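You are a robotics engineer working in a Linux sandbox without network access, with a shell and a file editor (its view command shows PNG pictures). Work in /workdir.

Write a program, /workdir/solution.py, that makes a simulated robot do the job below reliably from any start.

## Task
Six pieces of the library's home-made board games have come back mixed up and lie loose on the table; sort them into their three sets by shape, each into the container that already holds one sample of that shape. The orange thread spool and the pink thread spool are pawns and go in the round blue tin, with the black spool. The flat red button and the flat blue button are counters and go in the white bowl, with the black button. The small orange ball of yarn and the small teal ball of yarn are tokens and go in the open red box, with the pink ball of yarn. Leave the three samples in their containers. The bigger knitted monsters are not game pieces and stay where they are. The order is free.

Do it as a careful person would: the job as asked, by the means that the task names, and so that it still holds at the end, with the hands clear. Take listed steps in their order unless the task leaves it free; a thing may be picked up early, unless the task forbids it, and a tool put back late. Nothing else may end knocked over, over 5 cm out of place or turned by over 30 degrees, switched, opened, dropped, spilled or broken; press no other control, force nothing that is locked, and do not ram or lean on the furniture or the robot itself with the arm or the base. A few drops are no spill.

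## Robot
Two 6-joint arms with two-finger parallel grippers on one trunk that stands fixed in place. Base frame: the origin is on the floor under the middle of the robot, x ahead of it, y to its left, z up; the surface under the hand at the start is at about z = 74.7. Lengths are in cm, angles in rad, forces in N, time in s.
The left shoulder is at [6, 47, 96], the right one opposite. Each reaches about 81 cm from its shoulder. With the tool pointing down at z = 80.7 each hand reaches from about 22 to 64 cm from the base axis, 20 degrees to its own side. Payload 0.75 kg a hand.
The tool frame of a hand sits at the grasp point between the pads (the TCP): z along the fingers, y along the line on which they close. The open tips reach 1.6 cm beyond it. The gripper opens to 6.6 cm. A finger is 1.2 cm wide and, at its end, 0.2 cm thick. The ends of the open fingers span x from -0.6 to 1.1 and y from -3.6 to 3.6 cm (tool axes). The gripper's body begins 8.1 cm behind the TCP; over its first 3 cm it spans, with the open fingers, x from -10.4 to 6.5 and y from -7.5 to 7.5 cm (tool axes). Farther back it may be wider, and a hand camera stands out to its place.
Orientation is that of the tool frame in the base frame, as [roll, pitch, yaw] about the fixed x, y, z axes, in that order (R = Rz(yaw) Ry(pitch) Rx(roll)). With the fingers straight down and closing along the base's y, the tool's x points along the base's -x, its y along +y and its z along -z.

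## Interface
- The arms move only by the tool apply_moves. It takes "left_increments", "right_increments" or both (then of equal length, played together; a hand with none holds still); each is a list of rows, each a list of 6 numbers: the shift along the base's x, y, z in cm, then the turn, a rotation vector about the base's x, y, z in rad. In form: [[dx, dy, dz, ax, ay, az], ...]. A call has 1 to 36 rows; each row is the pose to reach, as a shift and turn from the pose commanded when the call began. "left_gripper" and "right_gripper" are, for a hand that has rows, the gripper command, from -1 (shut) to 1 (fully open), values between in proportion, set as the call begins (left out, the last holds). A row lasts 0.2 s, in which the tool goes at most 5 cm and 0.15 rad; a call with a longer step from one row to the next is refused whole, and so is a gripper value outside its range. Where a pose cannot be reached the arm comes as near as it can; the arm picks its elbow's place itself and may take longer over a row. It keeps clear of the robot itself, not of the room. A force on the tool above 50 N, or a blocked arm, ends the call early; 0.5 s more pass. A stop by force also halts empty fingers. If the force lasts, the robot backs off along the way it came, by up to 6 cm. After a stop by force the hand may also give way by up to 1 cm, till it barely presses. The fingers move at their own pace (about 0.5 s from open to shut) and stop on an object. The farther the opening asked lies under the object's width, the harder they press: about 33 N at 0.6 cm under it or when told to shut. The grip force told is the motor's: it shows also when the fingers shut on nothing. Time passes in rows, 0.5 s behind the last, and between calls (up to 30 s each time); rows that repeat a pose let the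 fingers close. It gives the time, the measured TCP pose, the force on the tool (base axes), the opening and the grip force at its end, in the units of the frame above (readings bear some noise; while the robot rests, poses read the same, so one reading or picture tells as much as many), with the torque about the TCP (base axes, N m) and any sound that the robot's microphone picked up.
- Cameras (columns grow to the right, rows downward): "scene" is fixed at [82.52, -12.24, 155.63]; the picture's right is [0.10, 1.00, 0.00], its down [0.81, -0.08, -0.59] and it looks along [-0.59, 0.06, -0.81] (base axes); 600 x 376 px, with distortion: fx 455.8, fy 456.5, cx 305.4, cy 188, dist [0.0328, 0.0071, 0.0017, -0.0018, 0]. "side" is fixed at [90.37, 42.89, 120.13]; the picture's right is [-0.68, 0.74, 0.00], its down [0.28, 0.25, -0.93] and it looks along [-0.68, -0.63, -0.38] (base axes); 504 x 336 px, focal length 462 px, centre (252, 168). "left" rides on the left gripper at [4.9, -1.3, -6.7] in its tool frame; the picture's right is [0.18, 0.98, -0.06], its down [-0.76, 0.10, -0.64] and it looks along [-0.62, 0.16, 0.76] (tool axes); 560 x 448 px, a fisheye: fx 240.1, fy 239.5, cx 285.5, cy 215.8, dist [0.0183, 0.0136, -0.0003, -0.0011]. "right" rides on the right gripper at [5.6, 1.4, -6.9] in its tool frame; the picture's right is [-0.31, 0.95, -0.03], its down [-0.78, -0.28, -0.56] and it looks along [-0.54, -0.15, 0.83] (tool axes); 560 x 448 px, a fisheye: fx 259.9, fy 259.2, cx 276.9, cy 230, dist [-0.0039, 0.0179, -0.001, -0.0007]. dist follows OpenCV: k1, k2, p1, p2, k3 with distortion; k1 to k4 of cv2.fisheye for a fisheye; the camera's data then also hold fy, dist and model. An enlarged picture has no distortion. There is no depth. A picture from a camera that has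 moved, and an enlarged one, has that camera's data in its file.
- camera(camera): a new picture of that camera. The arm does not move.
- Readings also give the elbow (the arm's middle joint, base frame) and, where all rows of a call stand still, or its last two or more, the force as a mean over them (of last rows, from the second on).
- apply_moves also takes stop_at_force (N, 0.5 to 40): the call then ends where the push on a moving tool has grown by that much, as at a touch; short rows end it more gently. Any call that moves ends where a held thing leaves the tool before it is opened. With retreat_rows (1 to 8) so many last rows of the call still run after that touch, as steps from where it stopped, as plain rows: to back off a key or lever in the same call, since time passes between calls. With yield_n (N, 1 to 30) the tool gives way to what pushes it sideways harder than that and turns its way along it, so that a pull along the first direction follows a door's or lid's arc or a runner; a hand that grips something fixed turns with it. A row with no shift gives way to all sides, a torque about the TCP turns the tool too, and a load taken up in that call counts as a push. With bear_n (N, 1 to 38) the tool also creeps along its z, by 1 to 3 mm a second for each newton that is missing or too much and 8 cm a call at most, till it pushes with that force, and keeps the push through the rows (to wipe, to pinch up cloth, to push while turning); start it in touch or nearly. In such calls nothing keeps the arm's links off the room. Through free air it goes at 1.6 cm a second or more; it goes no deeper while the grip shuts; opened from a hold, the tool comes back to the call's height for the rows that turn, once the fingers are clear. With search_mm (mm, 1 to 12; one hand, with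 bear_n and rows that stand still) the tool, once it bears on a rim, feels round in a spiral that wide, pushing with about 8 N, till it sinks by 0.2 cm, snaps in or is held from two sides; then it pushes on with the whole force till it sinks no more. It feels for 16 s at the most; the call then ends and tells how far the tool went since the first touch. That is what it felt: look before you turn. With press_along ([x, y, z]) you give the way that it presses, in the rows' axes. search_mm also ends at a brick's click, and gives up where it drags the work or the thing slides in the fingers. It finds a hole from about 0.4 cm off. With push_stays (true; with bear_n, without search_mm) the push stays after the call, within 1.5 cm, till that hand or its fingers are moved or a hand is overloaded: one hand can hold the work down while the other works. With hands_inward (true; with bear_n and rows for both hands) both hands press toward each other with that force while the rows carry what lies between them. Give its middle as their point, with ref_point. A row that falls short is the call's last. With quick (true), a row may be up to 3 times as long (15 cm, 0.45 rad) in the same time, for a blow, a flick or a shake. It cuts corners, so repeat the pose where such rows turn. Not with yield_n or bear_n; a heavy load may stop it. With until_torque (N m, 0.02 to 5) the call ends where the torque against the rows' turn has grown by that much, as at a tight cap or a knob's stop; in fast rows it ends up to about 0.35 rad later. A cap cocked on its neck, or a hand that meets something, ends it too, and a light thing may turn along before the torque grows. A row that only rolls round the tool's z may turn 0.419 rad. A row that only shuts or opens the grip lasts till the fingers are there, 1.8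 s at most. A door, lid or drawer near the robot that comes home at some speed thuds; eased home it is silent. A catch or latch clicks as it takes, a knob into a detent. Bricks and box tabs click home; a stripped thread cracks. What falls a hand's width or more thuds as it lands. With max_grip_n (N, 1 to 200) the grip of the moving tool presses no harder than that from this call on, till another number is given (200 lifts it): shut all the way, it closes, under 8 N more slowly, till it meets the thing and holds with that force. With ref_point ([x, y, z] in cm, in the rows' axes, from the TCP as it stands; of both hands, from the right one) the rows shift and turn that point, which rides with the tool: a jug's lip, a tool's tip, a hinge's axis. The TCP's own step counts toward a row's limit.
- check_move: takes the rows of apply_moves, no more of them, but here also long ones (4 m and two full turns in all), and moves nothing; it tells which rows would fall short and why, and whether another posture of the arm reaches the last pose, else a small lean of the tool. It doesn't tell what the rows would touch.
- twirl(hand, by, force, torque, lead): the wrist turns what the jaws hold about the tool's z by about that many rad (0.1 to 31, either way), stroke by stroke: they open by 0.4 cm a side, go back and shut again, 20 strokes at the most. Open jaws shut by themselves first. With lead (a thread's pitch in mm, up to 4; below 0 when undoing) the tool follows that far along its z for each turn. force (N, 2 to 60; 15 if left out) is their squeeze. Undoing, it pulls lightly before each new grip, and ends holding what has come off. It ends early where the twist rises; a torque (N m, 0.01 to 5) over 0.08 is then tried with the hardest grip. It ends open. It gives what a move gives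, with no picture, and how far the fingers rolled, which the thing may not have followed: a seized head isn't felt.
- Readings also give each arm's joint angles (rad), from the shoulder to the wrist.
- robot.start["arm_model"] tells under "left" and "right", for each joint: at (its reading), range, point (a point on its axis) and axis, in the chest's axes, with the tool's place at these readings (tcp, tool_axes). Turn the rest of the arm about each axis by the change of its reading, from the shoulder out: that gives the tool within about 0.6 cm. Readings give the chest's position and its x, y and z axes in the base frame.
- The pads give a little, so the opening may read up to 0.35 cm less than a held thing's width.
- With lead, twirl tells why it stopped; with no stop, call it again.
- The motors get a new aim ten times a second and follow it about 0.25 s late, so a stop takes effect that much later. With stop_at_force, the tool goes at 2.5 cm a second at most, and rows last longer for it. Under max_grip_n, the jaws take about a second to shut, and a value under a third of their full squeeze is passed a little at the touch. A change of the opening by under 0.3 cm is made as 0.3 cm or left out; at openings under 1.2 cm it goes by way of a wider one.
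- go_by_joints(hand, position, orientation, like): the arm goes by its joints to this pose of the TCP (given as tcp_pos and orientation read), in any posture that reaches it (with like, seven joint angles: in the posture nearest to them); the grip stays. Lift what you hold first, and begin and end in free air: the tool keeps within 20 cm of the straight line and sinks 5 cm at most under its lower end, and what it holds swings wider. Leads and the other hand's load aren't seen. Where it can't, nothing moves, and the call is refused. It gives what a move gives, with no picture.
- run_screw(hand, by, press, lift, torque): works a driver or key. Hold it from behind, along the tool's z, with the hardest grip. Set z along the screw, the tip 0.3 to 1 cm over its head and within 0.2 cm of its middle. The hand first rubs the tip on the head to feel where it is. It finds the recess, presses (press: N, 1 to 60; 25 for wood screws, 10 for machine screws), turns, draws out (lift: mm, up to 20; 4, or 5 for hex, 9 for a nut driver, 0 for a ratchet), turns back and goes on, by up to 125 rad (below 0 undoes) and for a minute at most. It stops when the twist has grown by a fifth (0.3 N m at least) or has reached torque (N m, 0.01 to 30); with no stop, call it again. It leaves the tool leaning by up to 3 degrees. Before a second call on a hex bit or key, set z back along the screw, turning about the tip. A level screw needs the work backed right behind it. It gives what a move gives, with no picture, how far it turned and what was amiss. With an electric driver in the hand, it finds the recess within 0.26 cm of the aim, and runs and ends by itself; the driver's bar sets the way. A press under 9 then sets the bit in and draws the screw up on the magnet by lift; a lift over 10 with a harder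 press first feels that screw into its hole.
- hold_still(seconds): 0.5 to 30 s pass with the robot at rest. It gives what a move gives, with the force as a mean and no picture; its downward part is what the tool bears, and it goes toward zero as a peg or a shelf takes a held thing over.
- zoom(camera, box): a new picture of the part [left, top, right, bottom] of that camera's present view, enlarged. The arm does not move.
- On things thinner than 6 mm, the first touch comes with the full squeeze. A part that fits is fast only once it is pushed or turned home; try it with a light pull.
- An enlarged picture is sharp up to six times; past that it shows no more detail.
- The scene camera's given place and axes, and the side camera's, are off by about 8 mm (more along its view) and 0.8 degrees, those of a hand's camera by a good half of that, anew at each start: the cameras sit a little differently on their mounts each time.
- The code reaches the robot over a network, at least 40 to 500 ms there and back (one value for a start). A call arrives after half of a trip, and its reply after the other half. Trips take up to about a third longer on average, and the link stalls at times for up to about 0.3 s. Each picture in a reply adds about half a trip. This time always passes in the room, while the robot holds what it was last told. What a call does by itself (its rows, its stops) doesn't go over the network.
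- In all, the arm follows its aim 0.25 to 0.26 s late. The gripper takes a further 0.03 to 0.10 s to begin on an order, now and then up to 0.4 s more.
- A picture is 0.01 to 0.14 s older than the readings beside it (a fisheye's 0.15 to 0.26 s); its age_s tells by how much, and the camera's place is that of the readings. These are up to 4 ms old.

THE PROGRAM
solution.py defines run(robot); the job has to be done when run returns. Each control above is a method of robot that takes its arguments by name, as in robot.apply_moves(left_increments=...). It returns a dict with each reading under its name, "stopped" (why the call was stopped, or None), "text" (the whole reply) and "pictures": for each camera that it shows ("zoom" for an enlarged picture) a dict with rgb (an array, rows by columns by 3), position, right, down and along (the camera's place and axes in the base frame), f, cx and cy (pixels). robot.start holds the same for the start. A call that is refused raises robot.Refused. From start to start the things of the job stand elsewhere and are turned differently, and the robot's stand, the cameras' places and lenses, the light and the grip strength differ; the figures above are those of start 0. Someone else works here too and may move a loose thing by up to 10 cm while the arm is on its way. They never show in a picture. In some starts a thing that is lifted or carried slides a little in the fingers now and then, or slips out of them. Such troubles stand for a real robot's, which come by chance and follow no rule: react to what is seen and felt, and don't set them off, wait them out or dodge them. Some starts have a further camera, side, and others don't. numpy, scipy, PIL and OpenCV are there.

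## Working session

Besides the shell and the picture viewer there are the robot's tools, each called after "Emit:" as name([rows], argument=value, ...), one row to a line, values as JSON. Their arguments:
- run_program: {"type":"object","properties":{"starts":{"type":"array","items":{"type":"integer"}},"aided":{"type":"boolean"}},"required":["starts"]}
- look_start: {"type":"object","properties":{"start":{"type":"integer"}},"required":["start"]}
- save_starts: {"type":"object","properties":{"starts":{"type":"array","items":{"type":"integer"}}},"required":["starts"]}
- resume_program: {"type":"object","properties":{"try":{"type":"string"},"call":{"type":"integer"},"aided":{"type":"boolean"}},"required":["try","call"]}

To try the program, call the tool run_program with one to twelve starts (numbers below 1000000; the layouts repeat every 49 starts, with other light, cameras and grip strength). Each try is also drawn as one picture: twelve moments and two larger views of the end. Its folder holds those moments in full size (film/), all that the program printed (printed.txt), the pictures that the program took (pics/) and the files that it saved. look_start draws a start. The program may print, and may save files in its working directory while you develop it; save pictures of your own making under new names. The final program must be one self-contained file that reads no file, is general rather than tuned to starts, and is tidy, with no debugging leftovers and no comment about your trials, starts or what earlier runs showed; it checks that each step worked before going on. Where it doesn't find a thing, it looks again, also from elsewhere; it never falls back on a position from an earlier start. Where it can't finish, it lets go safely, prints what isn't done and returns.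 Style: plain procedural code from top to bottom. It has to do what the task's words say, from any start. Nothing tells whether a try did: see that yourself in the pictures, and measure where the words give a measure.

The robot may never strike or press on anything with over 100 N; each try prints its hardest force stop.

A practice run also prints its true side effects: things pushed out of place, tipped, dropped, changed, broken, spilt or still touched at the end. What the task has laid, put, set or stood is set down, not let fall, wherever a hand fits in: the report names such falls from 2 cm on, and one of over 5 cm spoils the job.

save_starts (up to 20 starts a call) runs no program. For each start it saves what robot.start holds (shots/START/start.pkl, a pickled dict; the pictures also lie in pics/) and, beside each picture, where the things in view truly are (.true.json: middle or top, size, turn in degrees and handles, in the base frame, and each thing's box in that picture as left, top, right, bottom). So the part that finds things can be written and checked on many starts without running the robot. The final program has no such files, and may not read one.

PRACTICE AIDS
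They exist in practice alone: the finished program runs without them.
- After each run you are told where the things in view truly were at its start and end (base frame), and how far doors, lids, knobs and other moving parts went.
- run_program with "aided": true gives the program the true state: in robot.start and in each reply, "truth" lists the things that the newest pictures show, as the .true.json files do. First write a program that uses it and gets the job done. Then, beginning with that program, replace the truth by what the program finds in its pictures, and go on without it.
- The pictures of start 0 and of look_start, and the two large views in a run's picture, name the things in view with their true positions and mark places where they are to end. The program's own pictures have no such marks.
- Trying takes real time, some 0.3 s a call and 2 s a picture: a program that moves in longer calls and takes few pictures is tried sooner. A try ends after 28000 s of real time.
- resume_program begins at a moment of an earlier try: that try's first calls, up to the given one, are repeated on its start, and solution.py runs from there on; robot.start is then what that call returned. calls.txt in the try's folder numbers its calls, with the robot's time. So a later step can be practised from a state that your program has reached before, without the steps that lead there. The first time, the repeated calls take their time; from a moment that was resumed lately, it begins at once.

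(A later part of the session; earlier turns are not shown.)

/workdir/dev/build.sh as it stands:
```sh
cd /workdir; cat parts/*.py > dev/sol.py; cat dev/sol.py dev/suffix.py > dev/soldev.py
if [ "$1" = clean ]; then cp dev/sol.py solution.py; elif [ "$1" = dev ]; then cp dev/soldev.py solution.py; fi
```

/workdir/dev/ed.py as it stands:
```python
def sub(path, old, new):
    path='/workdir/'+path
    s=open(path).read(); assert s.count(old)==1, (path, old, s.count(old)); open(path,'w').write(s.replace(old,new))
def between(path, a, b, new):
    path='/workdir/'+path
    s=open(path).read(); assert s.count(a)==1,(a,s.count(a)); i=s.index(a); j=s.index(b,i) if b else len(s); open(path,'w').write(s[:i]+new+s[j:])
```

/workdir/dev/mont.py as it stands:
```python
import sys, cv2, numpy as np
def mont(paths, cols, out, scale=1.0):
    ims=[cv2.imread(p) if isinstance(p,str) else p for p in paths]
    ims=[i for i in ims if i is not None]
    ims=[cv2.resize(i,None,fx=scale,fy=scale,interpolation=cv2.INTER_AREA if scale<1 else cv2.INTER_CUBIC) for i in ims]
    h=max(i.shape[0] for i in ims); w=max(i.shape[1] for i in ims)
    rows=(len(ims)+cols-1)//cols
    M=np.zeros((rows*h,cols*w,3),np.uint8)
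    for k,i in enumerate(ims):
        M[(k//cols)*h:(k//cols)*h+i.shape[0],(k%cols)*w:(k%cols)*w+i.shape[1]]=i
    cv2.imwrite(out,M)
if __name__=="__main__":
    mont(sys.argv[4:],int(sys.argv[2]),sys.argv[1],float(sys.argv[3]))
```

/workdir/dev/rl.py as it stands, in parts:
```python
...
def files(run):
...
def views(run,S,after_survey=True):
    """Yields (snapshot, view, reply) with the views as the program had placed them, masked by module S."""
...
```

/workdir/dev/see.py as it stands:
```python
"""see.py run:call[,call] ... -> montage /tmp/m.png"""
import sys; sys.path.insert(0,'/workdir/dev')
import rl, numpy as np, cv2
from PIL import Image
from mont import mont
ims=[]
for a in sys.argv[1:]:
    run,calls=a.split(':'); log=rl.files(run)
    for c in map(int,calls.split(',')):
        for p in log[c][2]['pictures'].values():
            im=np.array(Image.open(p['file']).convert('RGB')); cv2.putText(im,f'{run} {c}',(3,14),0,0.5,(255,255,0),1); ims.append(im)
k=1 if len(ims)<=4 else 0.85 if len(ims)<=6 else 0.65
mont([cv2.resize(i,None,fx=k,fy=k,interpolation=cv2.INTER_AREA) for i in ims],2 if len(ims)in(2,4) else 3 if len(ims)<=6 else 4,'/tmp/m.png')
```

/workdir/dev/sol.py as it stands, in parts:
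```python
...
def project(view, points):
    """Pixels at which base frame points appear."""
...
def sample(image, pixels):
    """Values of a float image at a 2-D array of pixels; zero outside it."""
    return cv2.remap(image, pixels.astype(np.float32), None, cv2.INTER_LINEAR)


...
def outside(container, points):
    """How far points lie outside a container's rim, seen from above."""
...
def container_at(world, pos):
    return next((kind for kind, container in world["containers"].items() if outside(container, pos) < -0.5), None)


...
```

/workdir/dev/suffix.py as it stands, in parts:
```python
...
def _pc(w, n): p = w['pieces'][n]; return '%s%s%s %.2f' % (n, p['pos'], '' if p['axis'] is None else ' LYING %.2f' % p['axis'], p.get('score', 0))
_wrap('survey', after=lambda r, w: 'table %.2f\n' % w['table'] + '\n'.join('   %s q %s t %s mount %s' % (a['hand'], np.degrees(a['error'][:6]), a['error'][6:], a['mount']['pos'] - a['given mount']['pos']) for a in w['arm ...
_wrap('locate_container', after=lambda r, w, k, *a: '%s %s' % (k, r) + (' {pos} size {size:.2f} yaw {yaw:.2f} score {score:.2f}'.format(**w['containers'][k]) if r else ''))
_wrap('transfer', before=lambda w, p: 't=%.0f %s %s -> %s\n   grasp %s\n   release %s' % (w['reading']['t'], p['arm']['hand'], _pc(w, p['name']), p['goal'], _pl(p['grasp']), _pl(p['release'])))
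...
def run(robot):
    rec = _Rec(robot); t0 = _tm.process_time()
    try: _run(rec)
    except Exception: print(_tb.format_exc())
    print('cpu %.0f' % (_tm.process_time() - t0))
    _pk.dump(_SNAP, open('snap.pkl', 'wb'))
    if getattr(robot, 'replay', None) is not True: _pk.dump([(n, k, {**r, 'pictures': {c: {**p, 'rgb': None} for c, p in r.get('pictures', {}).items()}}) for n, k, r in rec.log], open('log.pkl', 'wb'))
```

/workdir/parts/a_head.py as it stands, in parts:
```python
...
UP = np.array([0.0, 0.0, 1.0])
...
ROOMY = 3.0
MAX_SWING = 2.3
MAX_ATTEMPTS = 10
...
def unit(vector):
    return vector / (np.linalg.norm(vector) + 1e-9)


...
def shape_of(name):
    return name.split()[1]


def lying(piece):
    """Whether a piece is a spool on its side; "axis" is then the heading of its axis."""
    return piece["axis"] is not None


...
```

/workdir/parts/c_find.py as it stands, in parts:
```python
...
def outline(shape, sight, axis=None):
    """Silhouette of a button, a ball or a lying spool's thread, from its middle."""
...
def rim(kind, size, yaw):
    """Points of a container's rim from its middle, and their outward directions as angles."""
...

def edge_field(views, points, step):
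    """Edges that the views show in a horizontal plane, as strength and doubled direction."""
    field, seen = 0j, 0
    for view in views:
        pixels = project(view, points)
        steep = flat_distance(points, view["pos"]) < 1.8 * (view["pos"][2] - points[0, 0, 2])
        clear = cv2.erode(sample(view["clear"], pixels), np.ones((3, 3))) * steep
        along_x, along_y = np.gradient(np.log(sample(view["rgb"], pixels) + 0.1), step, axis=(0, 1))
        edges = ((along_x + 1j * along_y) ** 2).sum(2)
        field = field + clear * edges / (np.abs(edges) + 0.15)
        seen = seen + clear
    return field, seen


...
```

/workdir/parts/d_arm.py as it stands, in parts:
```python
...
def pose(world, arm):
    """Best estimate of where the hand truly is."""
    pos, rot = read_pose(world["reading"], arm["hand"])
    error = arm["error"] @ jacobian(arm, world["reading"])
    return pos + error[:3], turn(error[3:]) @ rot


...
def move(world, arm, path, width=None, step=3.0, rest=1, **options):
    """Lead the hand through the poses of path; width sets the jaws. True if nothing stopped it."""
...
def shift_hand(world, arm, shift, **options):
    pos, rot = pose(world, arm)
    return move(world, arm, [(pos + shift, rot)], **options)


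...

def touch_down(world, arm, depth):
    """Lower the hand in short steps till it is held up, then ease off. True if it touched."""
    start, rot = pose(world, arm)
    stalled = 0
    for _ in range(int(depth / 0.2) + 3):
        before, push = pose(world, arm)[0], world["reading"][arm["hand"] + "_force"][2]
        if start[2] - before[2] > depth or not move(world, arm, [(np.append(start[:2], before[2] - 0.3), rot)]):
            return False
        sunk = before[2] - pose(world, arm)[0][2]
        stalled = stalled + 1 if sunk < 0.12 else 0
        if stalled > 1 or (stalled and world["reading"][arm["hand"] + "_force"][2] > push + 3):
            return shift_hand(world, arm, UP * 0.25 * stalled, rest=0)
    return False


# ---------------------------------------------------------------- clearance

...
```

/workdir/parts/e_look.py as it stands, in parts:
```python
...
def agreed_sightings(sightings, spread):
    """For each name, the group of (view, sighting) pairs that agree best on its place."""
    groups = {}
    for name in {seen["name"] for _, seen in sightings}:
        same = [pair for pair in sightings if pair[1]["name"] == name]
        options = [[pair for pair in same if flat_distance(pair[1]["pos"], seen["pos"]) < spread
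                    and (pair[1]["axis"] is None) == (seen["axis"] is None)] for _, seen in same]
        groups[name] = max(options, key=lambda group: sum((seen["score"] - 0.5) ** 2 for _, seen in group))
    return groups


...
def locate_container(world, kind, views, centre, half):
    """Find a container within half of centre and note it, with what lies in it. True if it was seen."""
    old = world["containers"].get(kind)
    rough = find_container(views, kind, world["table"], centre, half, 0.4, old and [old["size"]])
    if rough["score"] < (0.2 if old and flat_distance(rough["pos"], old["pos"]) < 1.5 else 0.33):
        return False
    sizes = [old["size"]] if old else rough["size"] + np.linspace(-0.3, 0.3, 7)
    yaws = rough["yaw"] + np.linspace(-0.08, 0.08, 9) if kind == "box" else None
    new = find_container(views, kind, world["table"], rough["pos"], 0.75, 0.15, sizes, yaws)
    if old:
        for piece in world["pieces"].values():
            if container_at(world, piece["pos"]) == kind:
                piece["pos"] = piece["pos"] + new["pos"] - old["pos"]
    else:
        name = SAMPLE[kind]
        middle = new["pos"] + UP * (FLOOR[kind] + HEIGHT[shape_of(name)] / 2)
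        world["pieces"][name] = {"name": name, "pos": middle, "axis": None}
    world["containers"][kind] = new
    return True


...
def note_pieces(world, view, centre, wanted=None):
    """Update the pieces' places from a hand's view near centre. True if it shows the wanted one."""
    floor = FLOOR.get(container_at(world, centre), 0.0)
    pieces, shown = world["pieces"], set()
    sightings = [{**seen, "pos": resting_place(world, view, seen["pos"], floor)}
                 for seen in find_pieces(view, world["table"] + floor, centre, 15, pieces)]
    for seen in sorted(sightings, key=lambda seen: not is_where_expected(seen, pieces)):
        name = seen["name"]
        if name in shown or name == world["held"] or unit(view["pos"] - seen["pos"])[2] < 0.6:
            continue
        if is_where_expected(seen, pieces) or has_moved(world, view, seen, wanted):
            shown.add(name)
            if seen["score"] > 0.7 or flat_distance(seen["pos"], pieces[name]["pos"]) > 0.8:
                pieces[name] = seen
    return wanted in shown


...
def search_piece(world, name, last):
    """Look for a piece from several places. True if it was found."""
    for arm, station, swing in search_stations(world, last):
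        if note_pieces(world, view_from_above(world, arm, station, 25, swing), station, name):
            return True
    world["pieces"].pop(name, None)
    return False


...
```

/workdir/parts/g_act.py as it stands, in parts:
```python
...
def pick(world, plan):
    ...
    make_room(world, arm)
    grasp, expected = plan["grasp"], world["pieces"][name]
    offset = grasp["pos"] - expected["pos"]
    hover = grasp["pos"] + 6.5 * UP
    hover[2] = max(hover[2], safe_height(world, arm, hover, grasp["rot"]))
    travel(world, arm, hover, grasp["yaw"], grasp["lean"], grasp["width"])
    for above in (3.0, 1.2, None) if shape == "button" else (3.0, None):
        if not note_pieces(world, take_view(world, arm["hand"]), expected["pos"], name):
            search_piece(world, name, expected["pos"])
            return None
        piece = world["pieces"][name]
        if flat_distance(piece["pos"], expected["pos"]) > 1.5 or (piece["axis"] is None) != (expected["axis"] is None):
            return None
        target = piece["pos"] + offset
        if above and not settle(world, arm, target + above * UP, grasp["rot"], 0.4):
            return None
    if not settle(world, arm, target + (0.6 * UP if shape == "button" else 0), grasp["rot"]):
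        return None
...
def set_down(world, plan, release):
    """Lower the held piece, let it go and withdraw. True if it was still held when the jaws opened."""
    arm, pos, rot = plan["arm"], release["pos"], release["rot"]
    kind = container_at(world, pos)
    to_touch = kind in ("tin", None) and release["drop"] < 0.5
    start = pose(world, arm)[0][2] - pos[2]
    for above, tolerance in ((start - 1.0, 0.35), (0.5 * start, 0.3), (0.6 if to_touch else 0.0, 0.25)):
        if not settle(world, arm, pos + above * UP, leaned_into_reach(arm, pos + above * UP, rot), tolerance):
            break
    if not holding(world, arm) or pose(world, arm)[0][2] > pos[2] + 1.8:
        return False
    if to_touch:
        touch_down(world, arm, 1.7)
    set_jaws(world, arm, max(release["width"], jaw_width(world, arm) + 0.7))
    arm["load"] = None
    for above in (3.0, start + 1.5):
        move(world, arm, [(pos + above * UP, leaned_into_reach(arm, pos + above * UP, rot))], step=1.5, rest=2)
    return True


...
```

View /tmp/m.png

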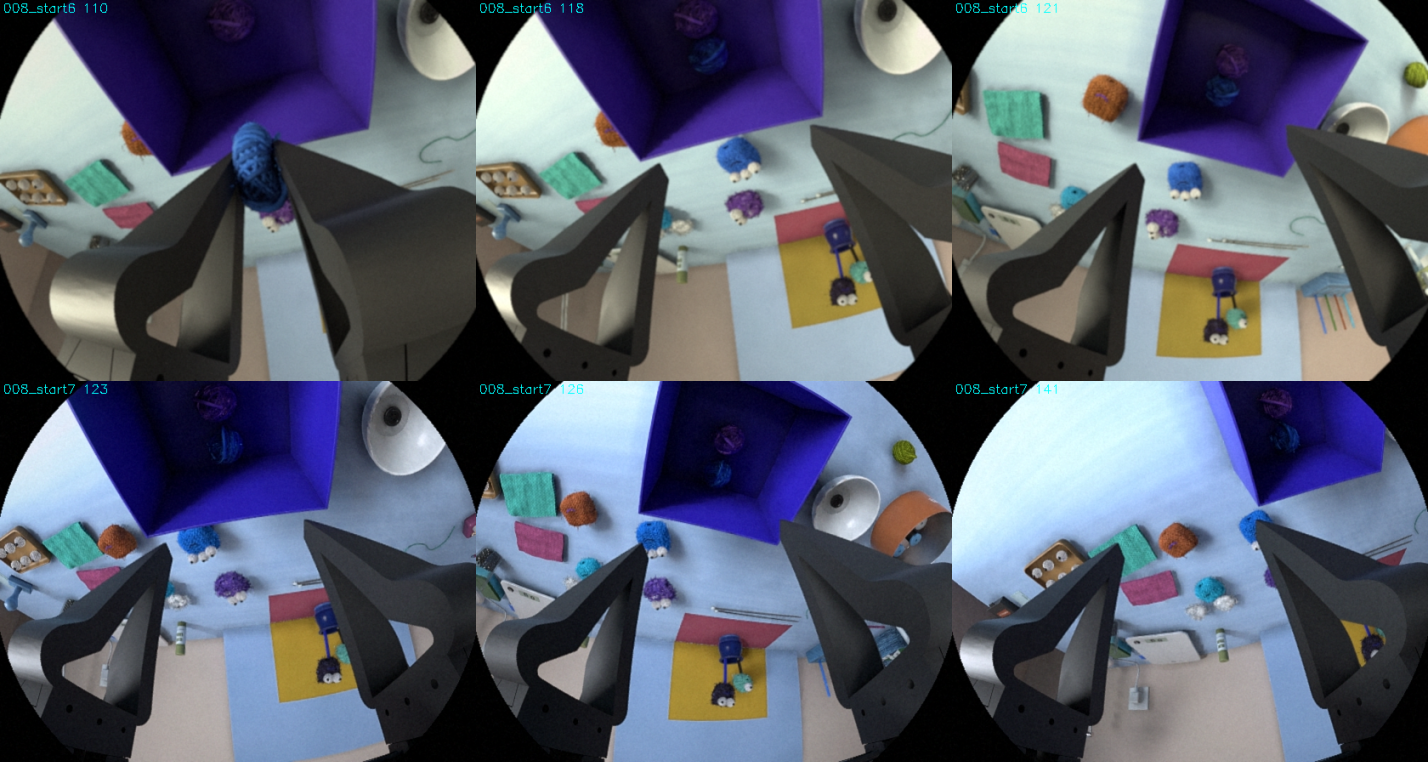

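```bash
cd /workdir && sed -i 's/ims.append(im)/ims.append(im[...,::-1].copy())/' dev/see.py && cat > dev/t_inbox.py <<'EOF'
import sys,glob,os; sys.path.insert(0,'/workdir/dev')
import rl, sol as S, numpy as np, cv2
from mont import mont
np.set_printoptions(precision=2,suppress=True,linewidth=200)
ims=[]
for run in sys.argv[1:]:
  n=0
  for s,v,r in rl.views(run,S):
    w={'containers':s['containers']}
    p=s['pieces'].get('orange ball')
    if not p or S.container_at(w,p['pos'])!='box' or S.outside(s['containers']['box'],v['pos'])>1 or s['held']: continue
    n+=1
    if n>2: break
    px=S.project(v,p['pos']); e=S.outline('ball',S.unit(p['pos']-v['pos']))
    def st(pts): 
        P=S.project(v,pts[None]); return [np.percentile(S.sample(v[k],P),[15,50,85]) for k in('hue','saturation','value')]
    q=s['pieces']['pink ball']['pos']
    print(run,s['call'],'ball',*st(p['pos']+np.vstack([e*.2,e*.4,e*.6])),'| around',*st(p['pos']+np.vstack([e*1.4,e*1.7])),'| pink',st(q+np.vstack([e*.2,e*.4,e*.6]))[0])
    x,y=px.astype(int); x=np.clip(x,70,490); y=np.clip(y,70,370); c=(slice(y-70,y+70),slice(x-70,x+70))
    ims.append(np.vstack([(np.clip(v['rgb'][c]*2,0,1)[...,::-1]*255).astype(np.uint8),cv2.applyColorMap(np.clip((v['hue'][c]+30)*255/60,0,255).astype(np.uint8),cv2.COLORMAP_JET)]))
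mont(ims,6,'/tmp/m.png',1.5)
EOF
python dev/t_inbox.py 008_start{3,4,5,6,7,8}
```

```text
008_start3 119 ball [ 7.54 12.3  17.79] [0.79 0.86 0.89] [0.22 0.27 0.42] | around [-8.92 -7.34 -6.5 ] [0.66 0.88 0.92] [0.13 0.18 0.23] | pink [-26.43 -24.18 -21.3 ]
008_start3 122 ball [13.62 15.87 17.57] [0.78 0.82 0.86] [0.25 0.32 0.4 ] | around [-8.   -6.85 -4.8 ] [0.74 0.8  0.89] [0.14 0.21 0.34] | pink [-29.45 -26.68 -24.64]
008_start4 97 ball [19.73 21.92 22.95] [0.85 0.89 0.91] [0.23 0.29 0.37] | around [-5.5  -3.51  0.1 ] [0.71 0.79 0.91] [0.15 0.2  0.26] | pink [-31.14 -28.36 -26.25]
008_start4 116 ball [14.55 16.39 17.88] [0.91 0.94 0.96] [0.31 0.4  0.46] | around [-1.13  0.2   1.87] [0.58 0.83 0.91] [0.17 0.25 0.29] | pink [-21.37 -18.73 -16.52]
008_start5 116 ball [ 6.56 13.34 15.56] [0.9  0.93 0.96] [0.23 0.26 0.29] | around [-6.04 -4.6  -3.27] [0.78 0.91 0.95] [0.11 0.14 0.2 ] | pink [-25.72 -22.29 -19.58]
008_start5 119 ball [16.46 18.35 20.17] [0.85 0.88 0.91] [0.32 0.37 0.4 ] | around [-7.24 -3.99 -0.77] [0.74 0.81 0.89] [0.14 0.22 0.31] | pink [-32.51 -29.65 -27.9 ]
008_start6 118 ball [ 4.57  8.43 12.4 ] [0.79 0.83 0.86] [0.21 0.27 0.33] | around [-14.35 -11.6  -10.17] [0.82 0.88 0.93] [0.1  0.13 0.2 ] | pink [-26.67 -23.95 -21.78]
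008_start6 121 ball [ 9.49 13.04 15.62] [0.77 0.81 0.83] [0.21 0.26 0.32] | around [-12.61 -11.5  -10.09] [0.78 0.85 0.92] [0.11 0.15 0.25] | pink [-28.13 -25.83 -22.69]
008_start7 123 ball [ 5.26 10.88 15.18] [0.86 0.93 0.97] [0.14 0.26 0.35] | around [-5.44 -2.98 -1.19] [0.86 0.93 0.98] [0.11 0.14 0.21] | pink [-22.14 -19.26 -15.13]
008_start7 126 ball [ 5.04 12.73 16.97] [0.85 0.92 0.96] [0.15 0.22 0.35] | around [-5.61 -3.3  -0.32] [0.9  0.95 0.98] [0.09 0.14 0.23] | pink [-26.24 -23.03 -19.5 ]
008_start8 93 ball [15.35 17.73 19.88] [0.91 0.95 0.98] [0.26 0.32 0.36] | around [-3.99  2.    3.29] [0.71 0.78 0.94] [0.16 0.22 0.3 ] | pink [-19.46 -15.34 -12.91]
008_start8 116 ball [16.97 18.58 20.37] [0.91 0.94 0.98] [0.28 0.35 0.38] | around [-0.52  2.1   3.32] [0.67 0.82 0.94] [0.18 0.23 0.26] | pink [-15.52 -11.87  -9.32]
```

View /tmp/m.png

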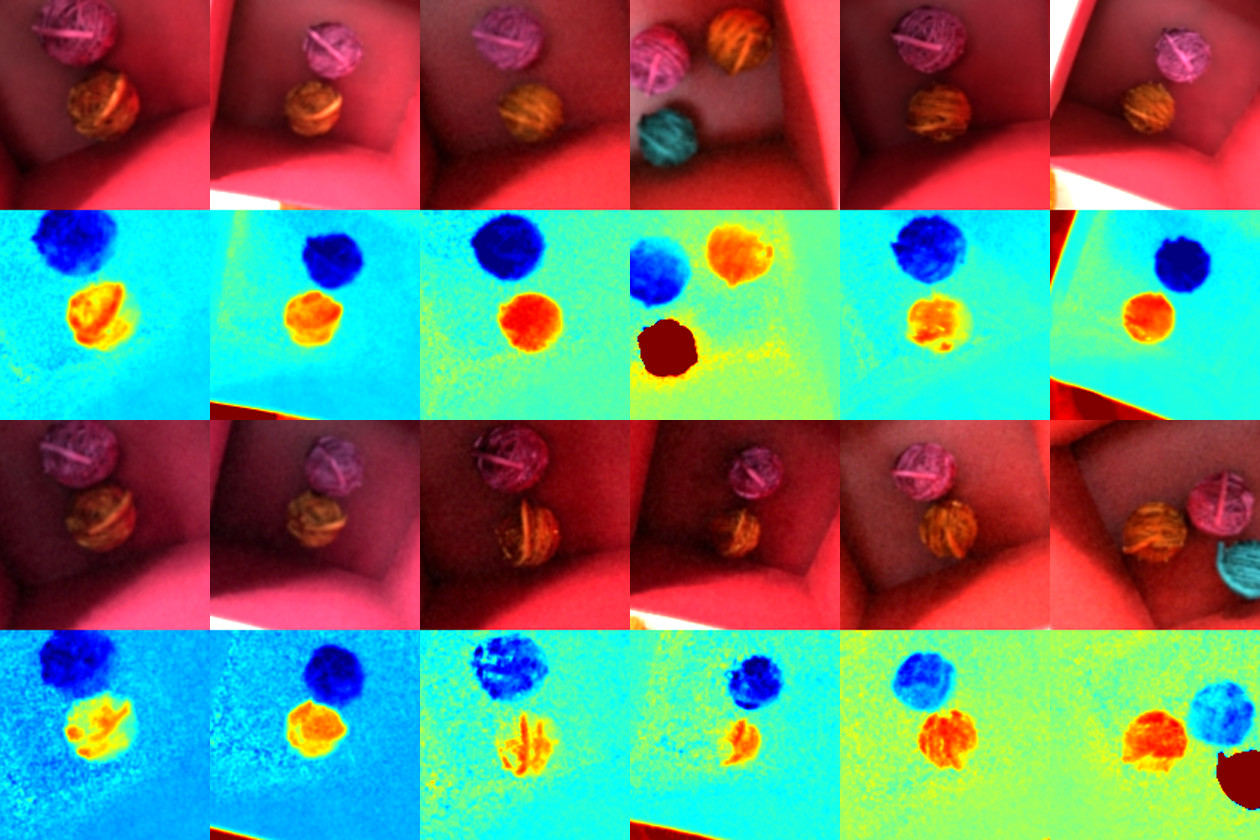

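```bash
cd /workdir && grep -h "has_moved True\|slipped" runs/008*/printed.txt | head; grep -c "pick False" runs/008*/printed.txt; cat > dev/t_touch.py <<'EOF'
import sys,re; sys.path.insert(0,'/workdir/dev')
import rl, numpy as np
for run in sys.argv[1:]:
    log=rl.files(run); txt=open(f'/workdir/runs/{run}/printed.txt').read().split('\n')
    for j,l in enumerate(txt):
        m=re.match(r'\s*#(\d+) touch_down (\w+) h (\S+)',l)
        if not m: continue
        e=int(m[1]); hand=[k for k in log[e][1] if k.endswith('increments')][0].split('_')[0]
        i=e-1
        while abs(log[i][1].get(hand+'_increments',[[0,0,9]])[-1][2]+0.3)<0.01: i-=1
        print(run[4:],e,'pick' if 'pick' in txt[j+1] else 'set ',m[3],' '.join('%.2f/%.0f'%(log[k-1][2][hand+'_tcp_pos'][2]-log[k][2][hand+'_tcp_pos'][2] if k>i else 0,log[k][2][hand+'_force'][2]) for k in range(i,e+1)))
EOF
python dev/t_touch.py 008_start{3,4,5,6,7,8}
```

```text
  #47 has_moved True orange spool [34.67 19.9  77.12] 0.97 None
  #77 has_moved True pink spool [ 36.96 -13.92  77.02] 0.97 None
runs/008_start3/printed.txt:0
runs/008_start4/printed.txt:0
runs/008_start5/printed.txt:2
runs/008_start6/printed.txt:0
runs/008_start7/printed.txt:0
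runs/008_start8/printed.txt:1
start3 65 set  2.66 0.00/6 0.30/5 0.33/6 0.28/6 0.26/7 -0.01/11 0.00/7
start3 89 set  3.34 0.00/2 0.00/4 0.07/5 0.01/0
start3 134 pick 0.10 0.00/6 0.27/4 0.27/7 0.01/11 0.00/9
start3 166 pick 0.20 0.00/6 0.30/5 0.15/10 0.00/14 0.00/12
start3 202 set  0.24 0.00/5 0.43/2 0.27/5 0.51/5 0.01/4 0.37/4 0.00/5 0.07/9 0.00/5
start4 42 set  2.51 0.00/5 0.18/5 0.67/5 0.15/6 -0.02/7 0.00/9 0.00/5
start4 72 set  2.19 0.00/6 0.42/5 0.19/5 0.53/4 0.25/6 0.26/5 0.01/5 0.01/7 0.02/4
start4 128 pick 0.13 0.00/6 0.20/6 0.27/6 0.09/12 0.00/7
start4 152 pick 0.06 0.00/6 0.59/4 0.07/10 0.00/8
start5 66 set  2.78 0.00/5 0.30/6 0.26/5 0.25/6 0.27/6 0.03/9 0.01/7
start5 90 set  2.71 0.00/4 0.37/5 0.34/3 0.08/6 0.00/4
start5 155 pick 0.42 0.00/2 0.03/6 0.00/3
start5 171 pick 0.12 0.00/5 0.29/5 0.19/6 0.00/10 0.00/7
start5 201 pick 0.11 0.00/6 0.26/5 0.27/7 0.01/12 0.00/9
start5 215 set  0.11 0.00/5 0.41/4 0.26/6 0.17/6 0.04/8 0.00/10 0.00/7
start5 236 pick 0.43 0.00/1 0.00/4 0.02/4 0.03/3
start5 254 pick 0.08 0.00/4 0.20/4 0.03/3 0.28/6 0.00/9 0.01/17 0.00/9
start6 65 set  2.89 0.00/6 0.31/5 0.27/6 0.39/5 0.01/7 0.02/10 0.00/4
start6 91 set  3.05 0.00/4 0.02/6 0.27/5 0.38/4 0.03/8 0.00/6
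start6 201 pick 0.41 0.00/4 0.00/4 0.09/4 0.02/2
start6 230 pick 0.13 0.00/5 0.27/6 0.25/6 0.06/10 0.00/8
start7 66 set  2.17 0.00/5 0.30/5 0.26/5 0.50/6 0.15/5 0.09/6 0.01/6 0.01/3
start7 96 set  3.05 0.00/0 0.23/-1 0.00/2 -0.10/2 0.00/0
start7 176 pick 0.13 0.00/4 0.23/6 0.18/4 0.21/5 0.00/7 0.01/15 -0.01/8
start7 203 pick 0.13 0.00/4 0.02/5 0.43/6 0.03/6 0.00/9 -0.02/4
start8 67 set  2.85 0.00/6 0.39/6 0.28/4 0.31/5 0.01/8 0.01/5
start8 128 pick 0.33 0.00/6 0.22/6 0.01/10 0.00/8
start8 158 pick 0.02 0.00/6 0.34/6 0.26/6 0.01/14 0.00/10
start8 194 set  2.66 0.00/6 0.42/6 0.29/5 0.33/6 0.07/10 0.00/7
```

```bash
cd /workdir && head -40 runs/008_start8/printed.txt | cut -c1-330; grep -h -A1 "^   orange\|^   teal\|^   pink\|^   red\|^   blue" runs/008_start[3-7]/printed.txt | cut -c1-330; grep -B8 "pick False" runs/008_start5/printed.txt | head -10
```

```text
  #44 locate_container box True [ 48.94 -15.95  74.97] size 6.54 yaw 0.08 score 0.70
  #44 locate_container tin True [45.99 18.95 74.97] size 8.02 yaw 0.00 score 0.76
  #44 locate_container bowl True [49.59  1.25 74.97] size 5.08 yaw 0.00 score 0.62
  #44 survey table 74.97
   right q [ 0.67 -0.07  0.26 -2.35 -1.38 -1.82] t [-0.31  0.29  0.12] mount [ 0.44  0.07 -0.71]
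   left q [ 0.03  0.04  0.12  1.04 -1.23  0.73] t [ 0.18  0.12 -0.  ] mount [ 0.37  0.32 -0.31]
   orange ball[34.99 -2.46 76.42] 1.00; pink spool[ 36.74 -13.83  76.42] LYING 1.05 0.87; teal ball[39.96  0.2  76.42] 1.00; blue button[29.09 13.14 75.14] 0.92; red button[ 35.4  -17.05  75.14] 1.00; orange spool[34.9  14.07 77.12] 0.84
   decoys orange spool[ 70.13 -28.88]; orange ball[ 70.76 -29.02]; orange ball[ 71.77 -29.2 ]; orange spool[ 72.61 -29.48]; orange spool[ 60.77 -16.91]; orange spool[ 61.44 -15.95]; orange ball[ 59.29 -17.88]; orange spool[ 62.64 -16.75]
#44 transfer t=71 left orange spool[34.9  14.07 77.12] 0.84 -> tin
   grasp [35.06 14.12 77.59] yaw 0.30 lean 0.24 w 5.3 gap 2.85
   release [49.6  16.87 78.19] yaw -0.52 lean 0.24 w 3.9 gap 1.30 drop 0.3
  #47 has_moved True orange spool [34.67 19.9  77.12] 0.97 None
  #47 note_pieces orange spool[34.67 19.9  77.12] 0.97
  #47 pick False width 5.31 at [34.84 14.   84.17]
#47 transfer t=94 left orange spool[34.67 19.9  77.12] 0.97 -> tin
   grasp [34.83 19.86 77.59] yaw -0.25 lean 0.24 w 5.3 gap 2.02
   release [49.6  16.87 78.19] yaw -0.52 lean 0.24 w 3.9 gap 1.30 drop 0.3
  #50 note_pieces orange spool[34.55 21.07 77.12] 0.95
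  #53 note_pieces orange spool[34.67 21.07 77.12] 0.95
  #55 pick True width 2.56 at [34.78 20.97 77.54]
  #59 locate_container tin True [46.14 18.95 74.97] size 8.02 yaw 0.00 score 0.54
  #67 touch_down True h 2.85 F [-13.6, 8.8, 5.1]
  #70 set_down True [49.75 16.87 78.19] yaw -0.52 lean 0.24 w 3.9 gap 1.30 drop 0.3
  #72 note_pieces orange spool[49.49 16.95 77.42] 0.81
#72 transfer t=130 right orange ball[34.99 -2.46 76.42] 1.00 -> box
   grasp [34.99 -2.46 75.67] yaw 0.99 lean 0.00 w 5.6 gap 2.02
   release [ 52.27 -15.68  76.97] yaw 0.08 lean 0.12 w 3.9 gap 0.82 drop 1.1
  #77 has_moved True pink spool [ 36.96 -13.92  77.02] 0.97 None
  #77 note_pieces orange ball[35.01 -2.48 76.42] 0.99
  #79 has_moved False pink spool [ 36.76 -13.61  76.42] 0.70 2.0943951023931953
  #79 note_pieces orange ball[35.   -2.47 76.42] 0.98
  #81 pick True width 1.38 at [34.96 -2.68 75.43]
  #85 locate_container box True [ 48.94 -15.7   74.97] size 6.54 yaw 0.08 score 0.58
  #91 set_down True [ 52.27 -15.43  76.97] yaw 0.08 lean 0.12 w 3.9 gap 0.82 drop 1.1
  #93 note_pieces orange ball[ 52.35 -15.46  76.62] 0.86
#93 transfer t=172 right teal ball[40.01  0.23 76.42] 0.98 -> box
   grasp [40.09  0.27 75.67] yaw 0.44 lean 0.12 w 5.6 gap 2.35
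   release [ 48.69 -12.62  77.37] yaw 1.65 lean 0.12 w 3.9 gap 0.92 drop 1.5
  #96 has_moved False pink spool [ 36.87 -13.47  76.42] 0.81 1.832595714594046
  #96 note_pieces teal ball[39.95  0.23 76.42] 1.00
   orange spool[31.   23.99 76.38] 0.98; red button[ 35.39 -13.49  74.51] 0.91; orange ball[30.78  5.68 75.78] 1.00; blue button[31.71 11.13 74.51] 0.90; teal ball[33.73 16.53 75.78] 1.00; pink spool[38.76 -8.85 76.28] 0.98
   decoys orange spool[ 70.73 -26.65]; orange ball[ 70.89 -25.76]; orange spool[ 70.08 -26.35]; orange spool[ 71.81 -26.27]; pink spool[52.63 -5.71]; orange spool[60.25 -8.57]; orange ball[ 71.24 -26.73]; orange ball[ 72.54 -26.37]; orange ball[61.1  -8.62]; orange ball[ 71.41 -26.23]; orange ball[59.88 -9.49]; orange ball[61.01
--
   orange spool[ 56.67 -34.59  77.77] 0.89; orange ball[ 41.41 -65.67  77.22] 1.00; pink spool[ 38.34 -57.78  77.75] 0.81; blue button[ 47.46 -52.25  75.95] 0.83; red button[ 27.21 -73.57  75.95] 0.92; teal ball[ 47.38 -60.64  77.22] 1.00
   decoys orange spool[  49.58 -106.75]; orange spool[  50.58 -107.55]; orange spool[ 49.58 -94.32]; orange spool[ 48.57 -92.51]; orange ball[ 48.99 -92.41]
--
   orange ball[40.57 -8.72 75.74] 1.00; pink spool[43.48  0.06 76.29] 0.97; teal ball[36.61 14.05 75.74] 1.00; orange spool[37.17 31.2  76.39] 0.99; blue button[39.17  6.7  74.47] 0.93; red button[ 39.62 -18.71  74.47] 0.99
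   decoys orange spool[ 64.12 -17.53]; orange spool[ 65.81 -17.77]; orange ball[ 65.62 -17.58]; orange ball[ 65.22 -17.63]; orange ball[ 64.32 -16.99]; orange spool[ 65.81 -17.83]
--
   orange spool[39.25 16.61 77.49] 0.90; pink spool[37.05  6.45 77.54] 0.91; orange ball[46.    0.87 76.79] 1.00; teal ball[44.52  7.78 76.79] 1.00; red button[38.87 -4.19 75.52] 0.93; blue button[36.4  12.3  75.52] 0.91
   decoys pink spool[ 78.82 -18.45]; orange spool[ 70.15 -16.28]; orange spool[ 68.23 -16.05]; pink spool[ 79.2  -18.78]; orange ball[ 78.56 -32.79]; pink spool[99.55  2.96]; orange ball[ 68.88 -16.44]; orange ball[ 79.08 -32.31]; pink spool[99.05  2.25]; pink spool[98.19  2.27]; red button[ 81.56 -16.35]; orange spool[ 70.79 -1
--
   teal ball[44.67 -1.07 74.87] 1.00; pink spool[36.96 -9.17 75.32] 0.91; orange spool[38.17 12.58 75.34] 0.98; orange ball[45.45 -8.89 74.87] 1.00; blue button[39.14  1.14 73.59] 0.95; red button[ 39.72 -15.15  73.59] 0.99
   decoys orange ball[ 68.22 -30.39]; pink spool[ 57.33 -17.11]; pink spool[ 56.87 -16.88]; orange ball[ 67.42 -29.57]; orange spool[ 67.35 -30.13]; orange ball[ 67.54 -29.39]
  #141 note_pieces teal ball[51.   -7.46 75.94] 1.00
#141 transfer t=255 left blue button[39.06  6.74 74.47] 1.00 -> bowl
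   grasp [39.06  6.74 74.37] yaw -0.88 lean 0.00 w 4.6 gap 3.00
   release [53.14  5.84 76.02] yaw -0.79 lean 0.24 w 3.2 gap 1.16 drop 0.3
  #146 note_pieces blue button[39.17  6.72 74.47] 0.98
  #149 note_pieces blue button[39.19  6.7  74.47] 1.00
  #151 note_pieces blue button[39.24  6.69 74.47] 1.00
  #155 touch_down True h 0.42 F [3.7, -5.3, 2.9]
  #157 pick False width 4.52 at [39.26  6.62 74.85]
--
```

```bash
cd /workdir && python - <<'EOF'
import sys; sys.path.insert(0,'dev')
from ed import *
between('parts/d_arm.py','def touch_down(','# ---------------------------------------------------------------- clearance','''def touch_down(world, arm, depth):
    """Lower the hand in short steps till more than the joints' friction holds it up. True if it touched."""
    start, rot = pose(world, arm)
    height, stalled, drag = start[2], 0, JOINT_DRAG
    while start[2] - height < depth and move(world, arm, [(np.append(start[:2], height - 0.3), rot)]):
        push = world["reading"][arm["hand"] + "_force"][2]
        before, height = height, pose(world, arm)[0][2]
        stalled = stalled + 1 if before - height < 0.12 else 0
        if stalled > 3 or push > drag + (2.5 if stalled else 8):
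            return shift_hand(world, arm, UP * 0.25 * max(stalled, 1), rest=0)
        if not stalled:
            drag = np.clip(push, drag, 2 * JOINT_DRAG)
    return False


''')
sub('parts/a_head.py','MAX_SWING = 2.3','JOINT_DRAG = 6.0\nMAX_SWING = 2.3')
sub('parts/g_act.py','to_touch = kind in ("tin", None) and release["drop"] < 0.5','to_touch = kind in ("tin", None) and release["drop"] < 0.5 and shape_of(plan["name"]) != "ball"')
sub('parts/c_find.py','def edge_field(','''def unmix_box(view, box):
    """Inside the red box all light is red: tell orange there by how it differs from the box's own hue."""
    opening = box["pos"] + UP * box["height"] + rim("box", box["size"] - 0.4, box["yaw"])[0]
    inside = cv2.fillPoly(np.zeros_like(view["clear"]), [project(view, opening).astype(np.int32)], 1) * view["clear"] > 0
    if inside.sum() > 500:
        hue = view["hue"][inside] - np.median(view["hue"][inside])
        view["orange"][inside] = (hue > 7) & (hue < 55) & (view["saturation"][inside] > 0.6)
        view["pink"][inside] = view["red"][inside] = 0


def edge_field(''')
sub('parts/e_look.py','''    pieces, shown = world["pieces"], set()
''','''    pieces, shown = world["pieces"], set()
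    if "box" in world["containers"]:
        unmix_box(view, world["containers"]["box"])
''')
sub('parts/e_look.py','''    world["pieces"].pop(name, None)
    return False''','''    return False''')
sub('parts/g_act.py','''            search_piece(world, name, expected["pos"])
''','''            if not search_piece(world, name, expected["pos"]):
                del world["pieces"][name]
''')
sub('parts/e_look.py','sum((seen["score"] - 0.5) ** 2 for _, seen in group))','sum((seen["score"] - 0.5) ** 2 / (1 + 9 * lying(seen)) for _, seen in group))')
sub('dev/suffix.py',""" + '\\n   decoys ' + '; '.join('%s%s' % (s['name'], s['pos'][:2]) for s in w['decoys']))""",")")
sub('dev/suffix.py',"    print('cpu %.0f' % (_tm.process_time() - t0))\n","    print('cpu %.0f' % (_tm.process_time() - t0)); print(' ' * 2500)\n")
EOF
sh dev/build.sh dev
```

```text
(no output)
```

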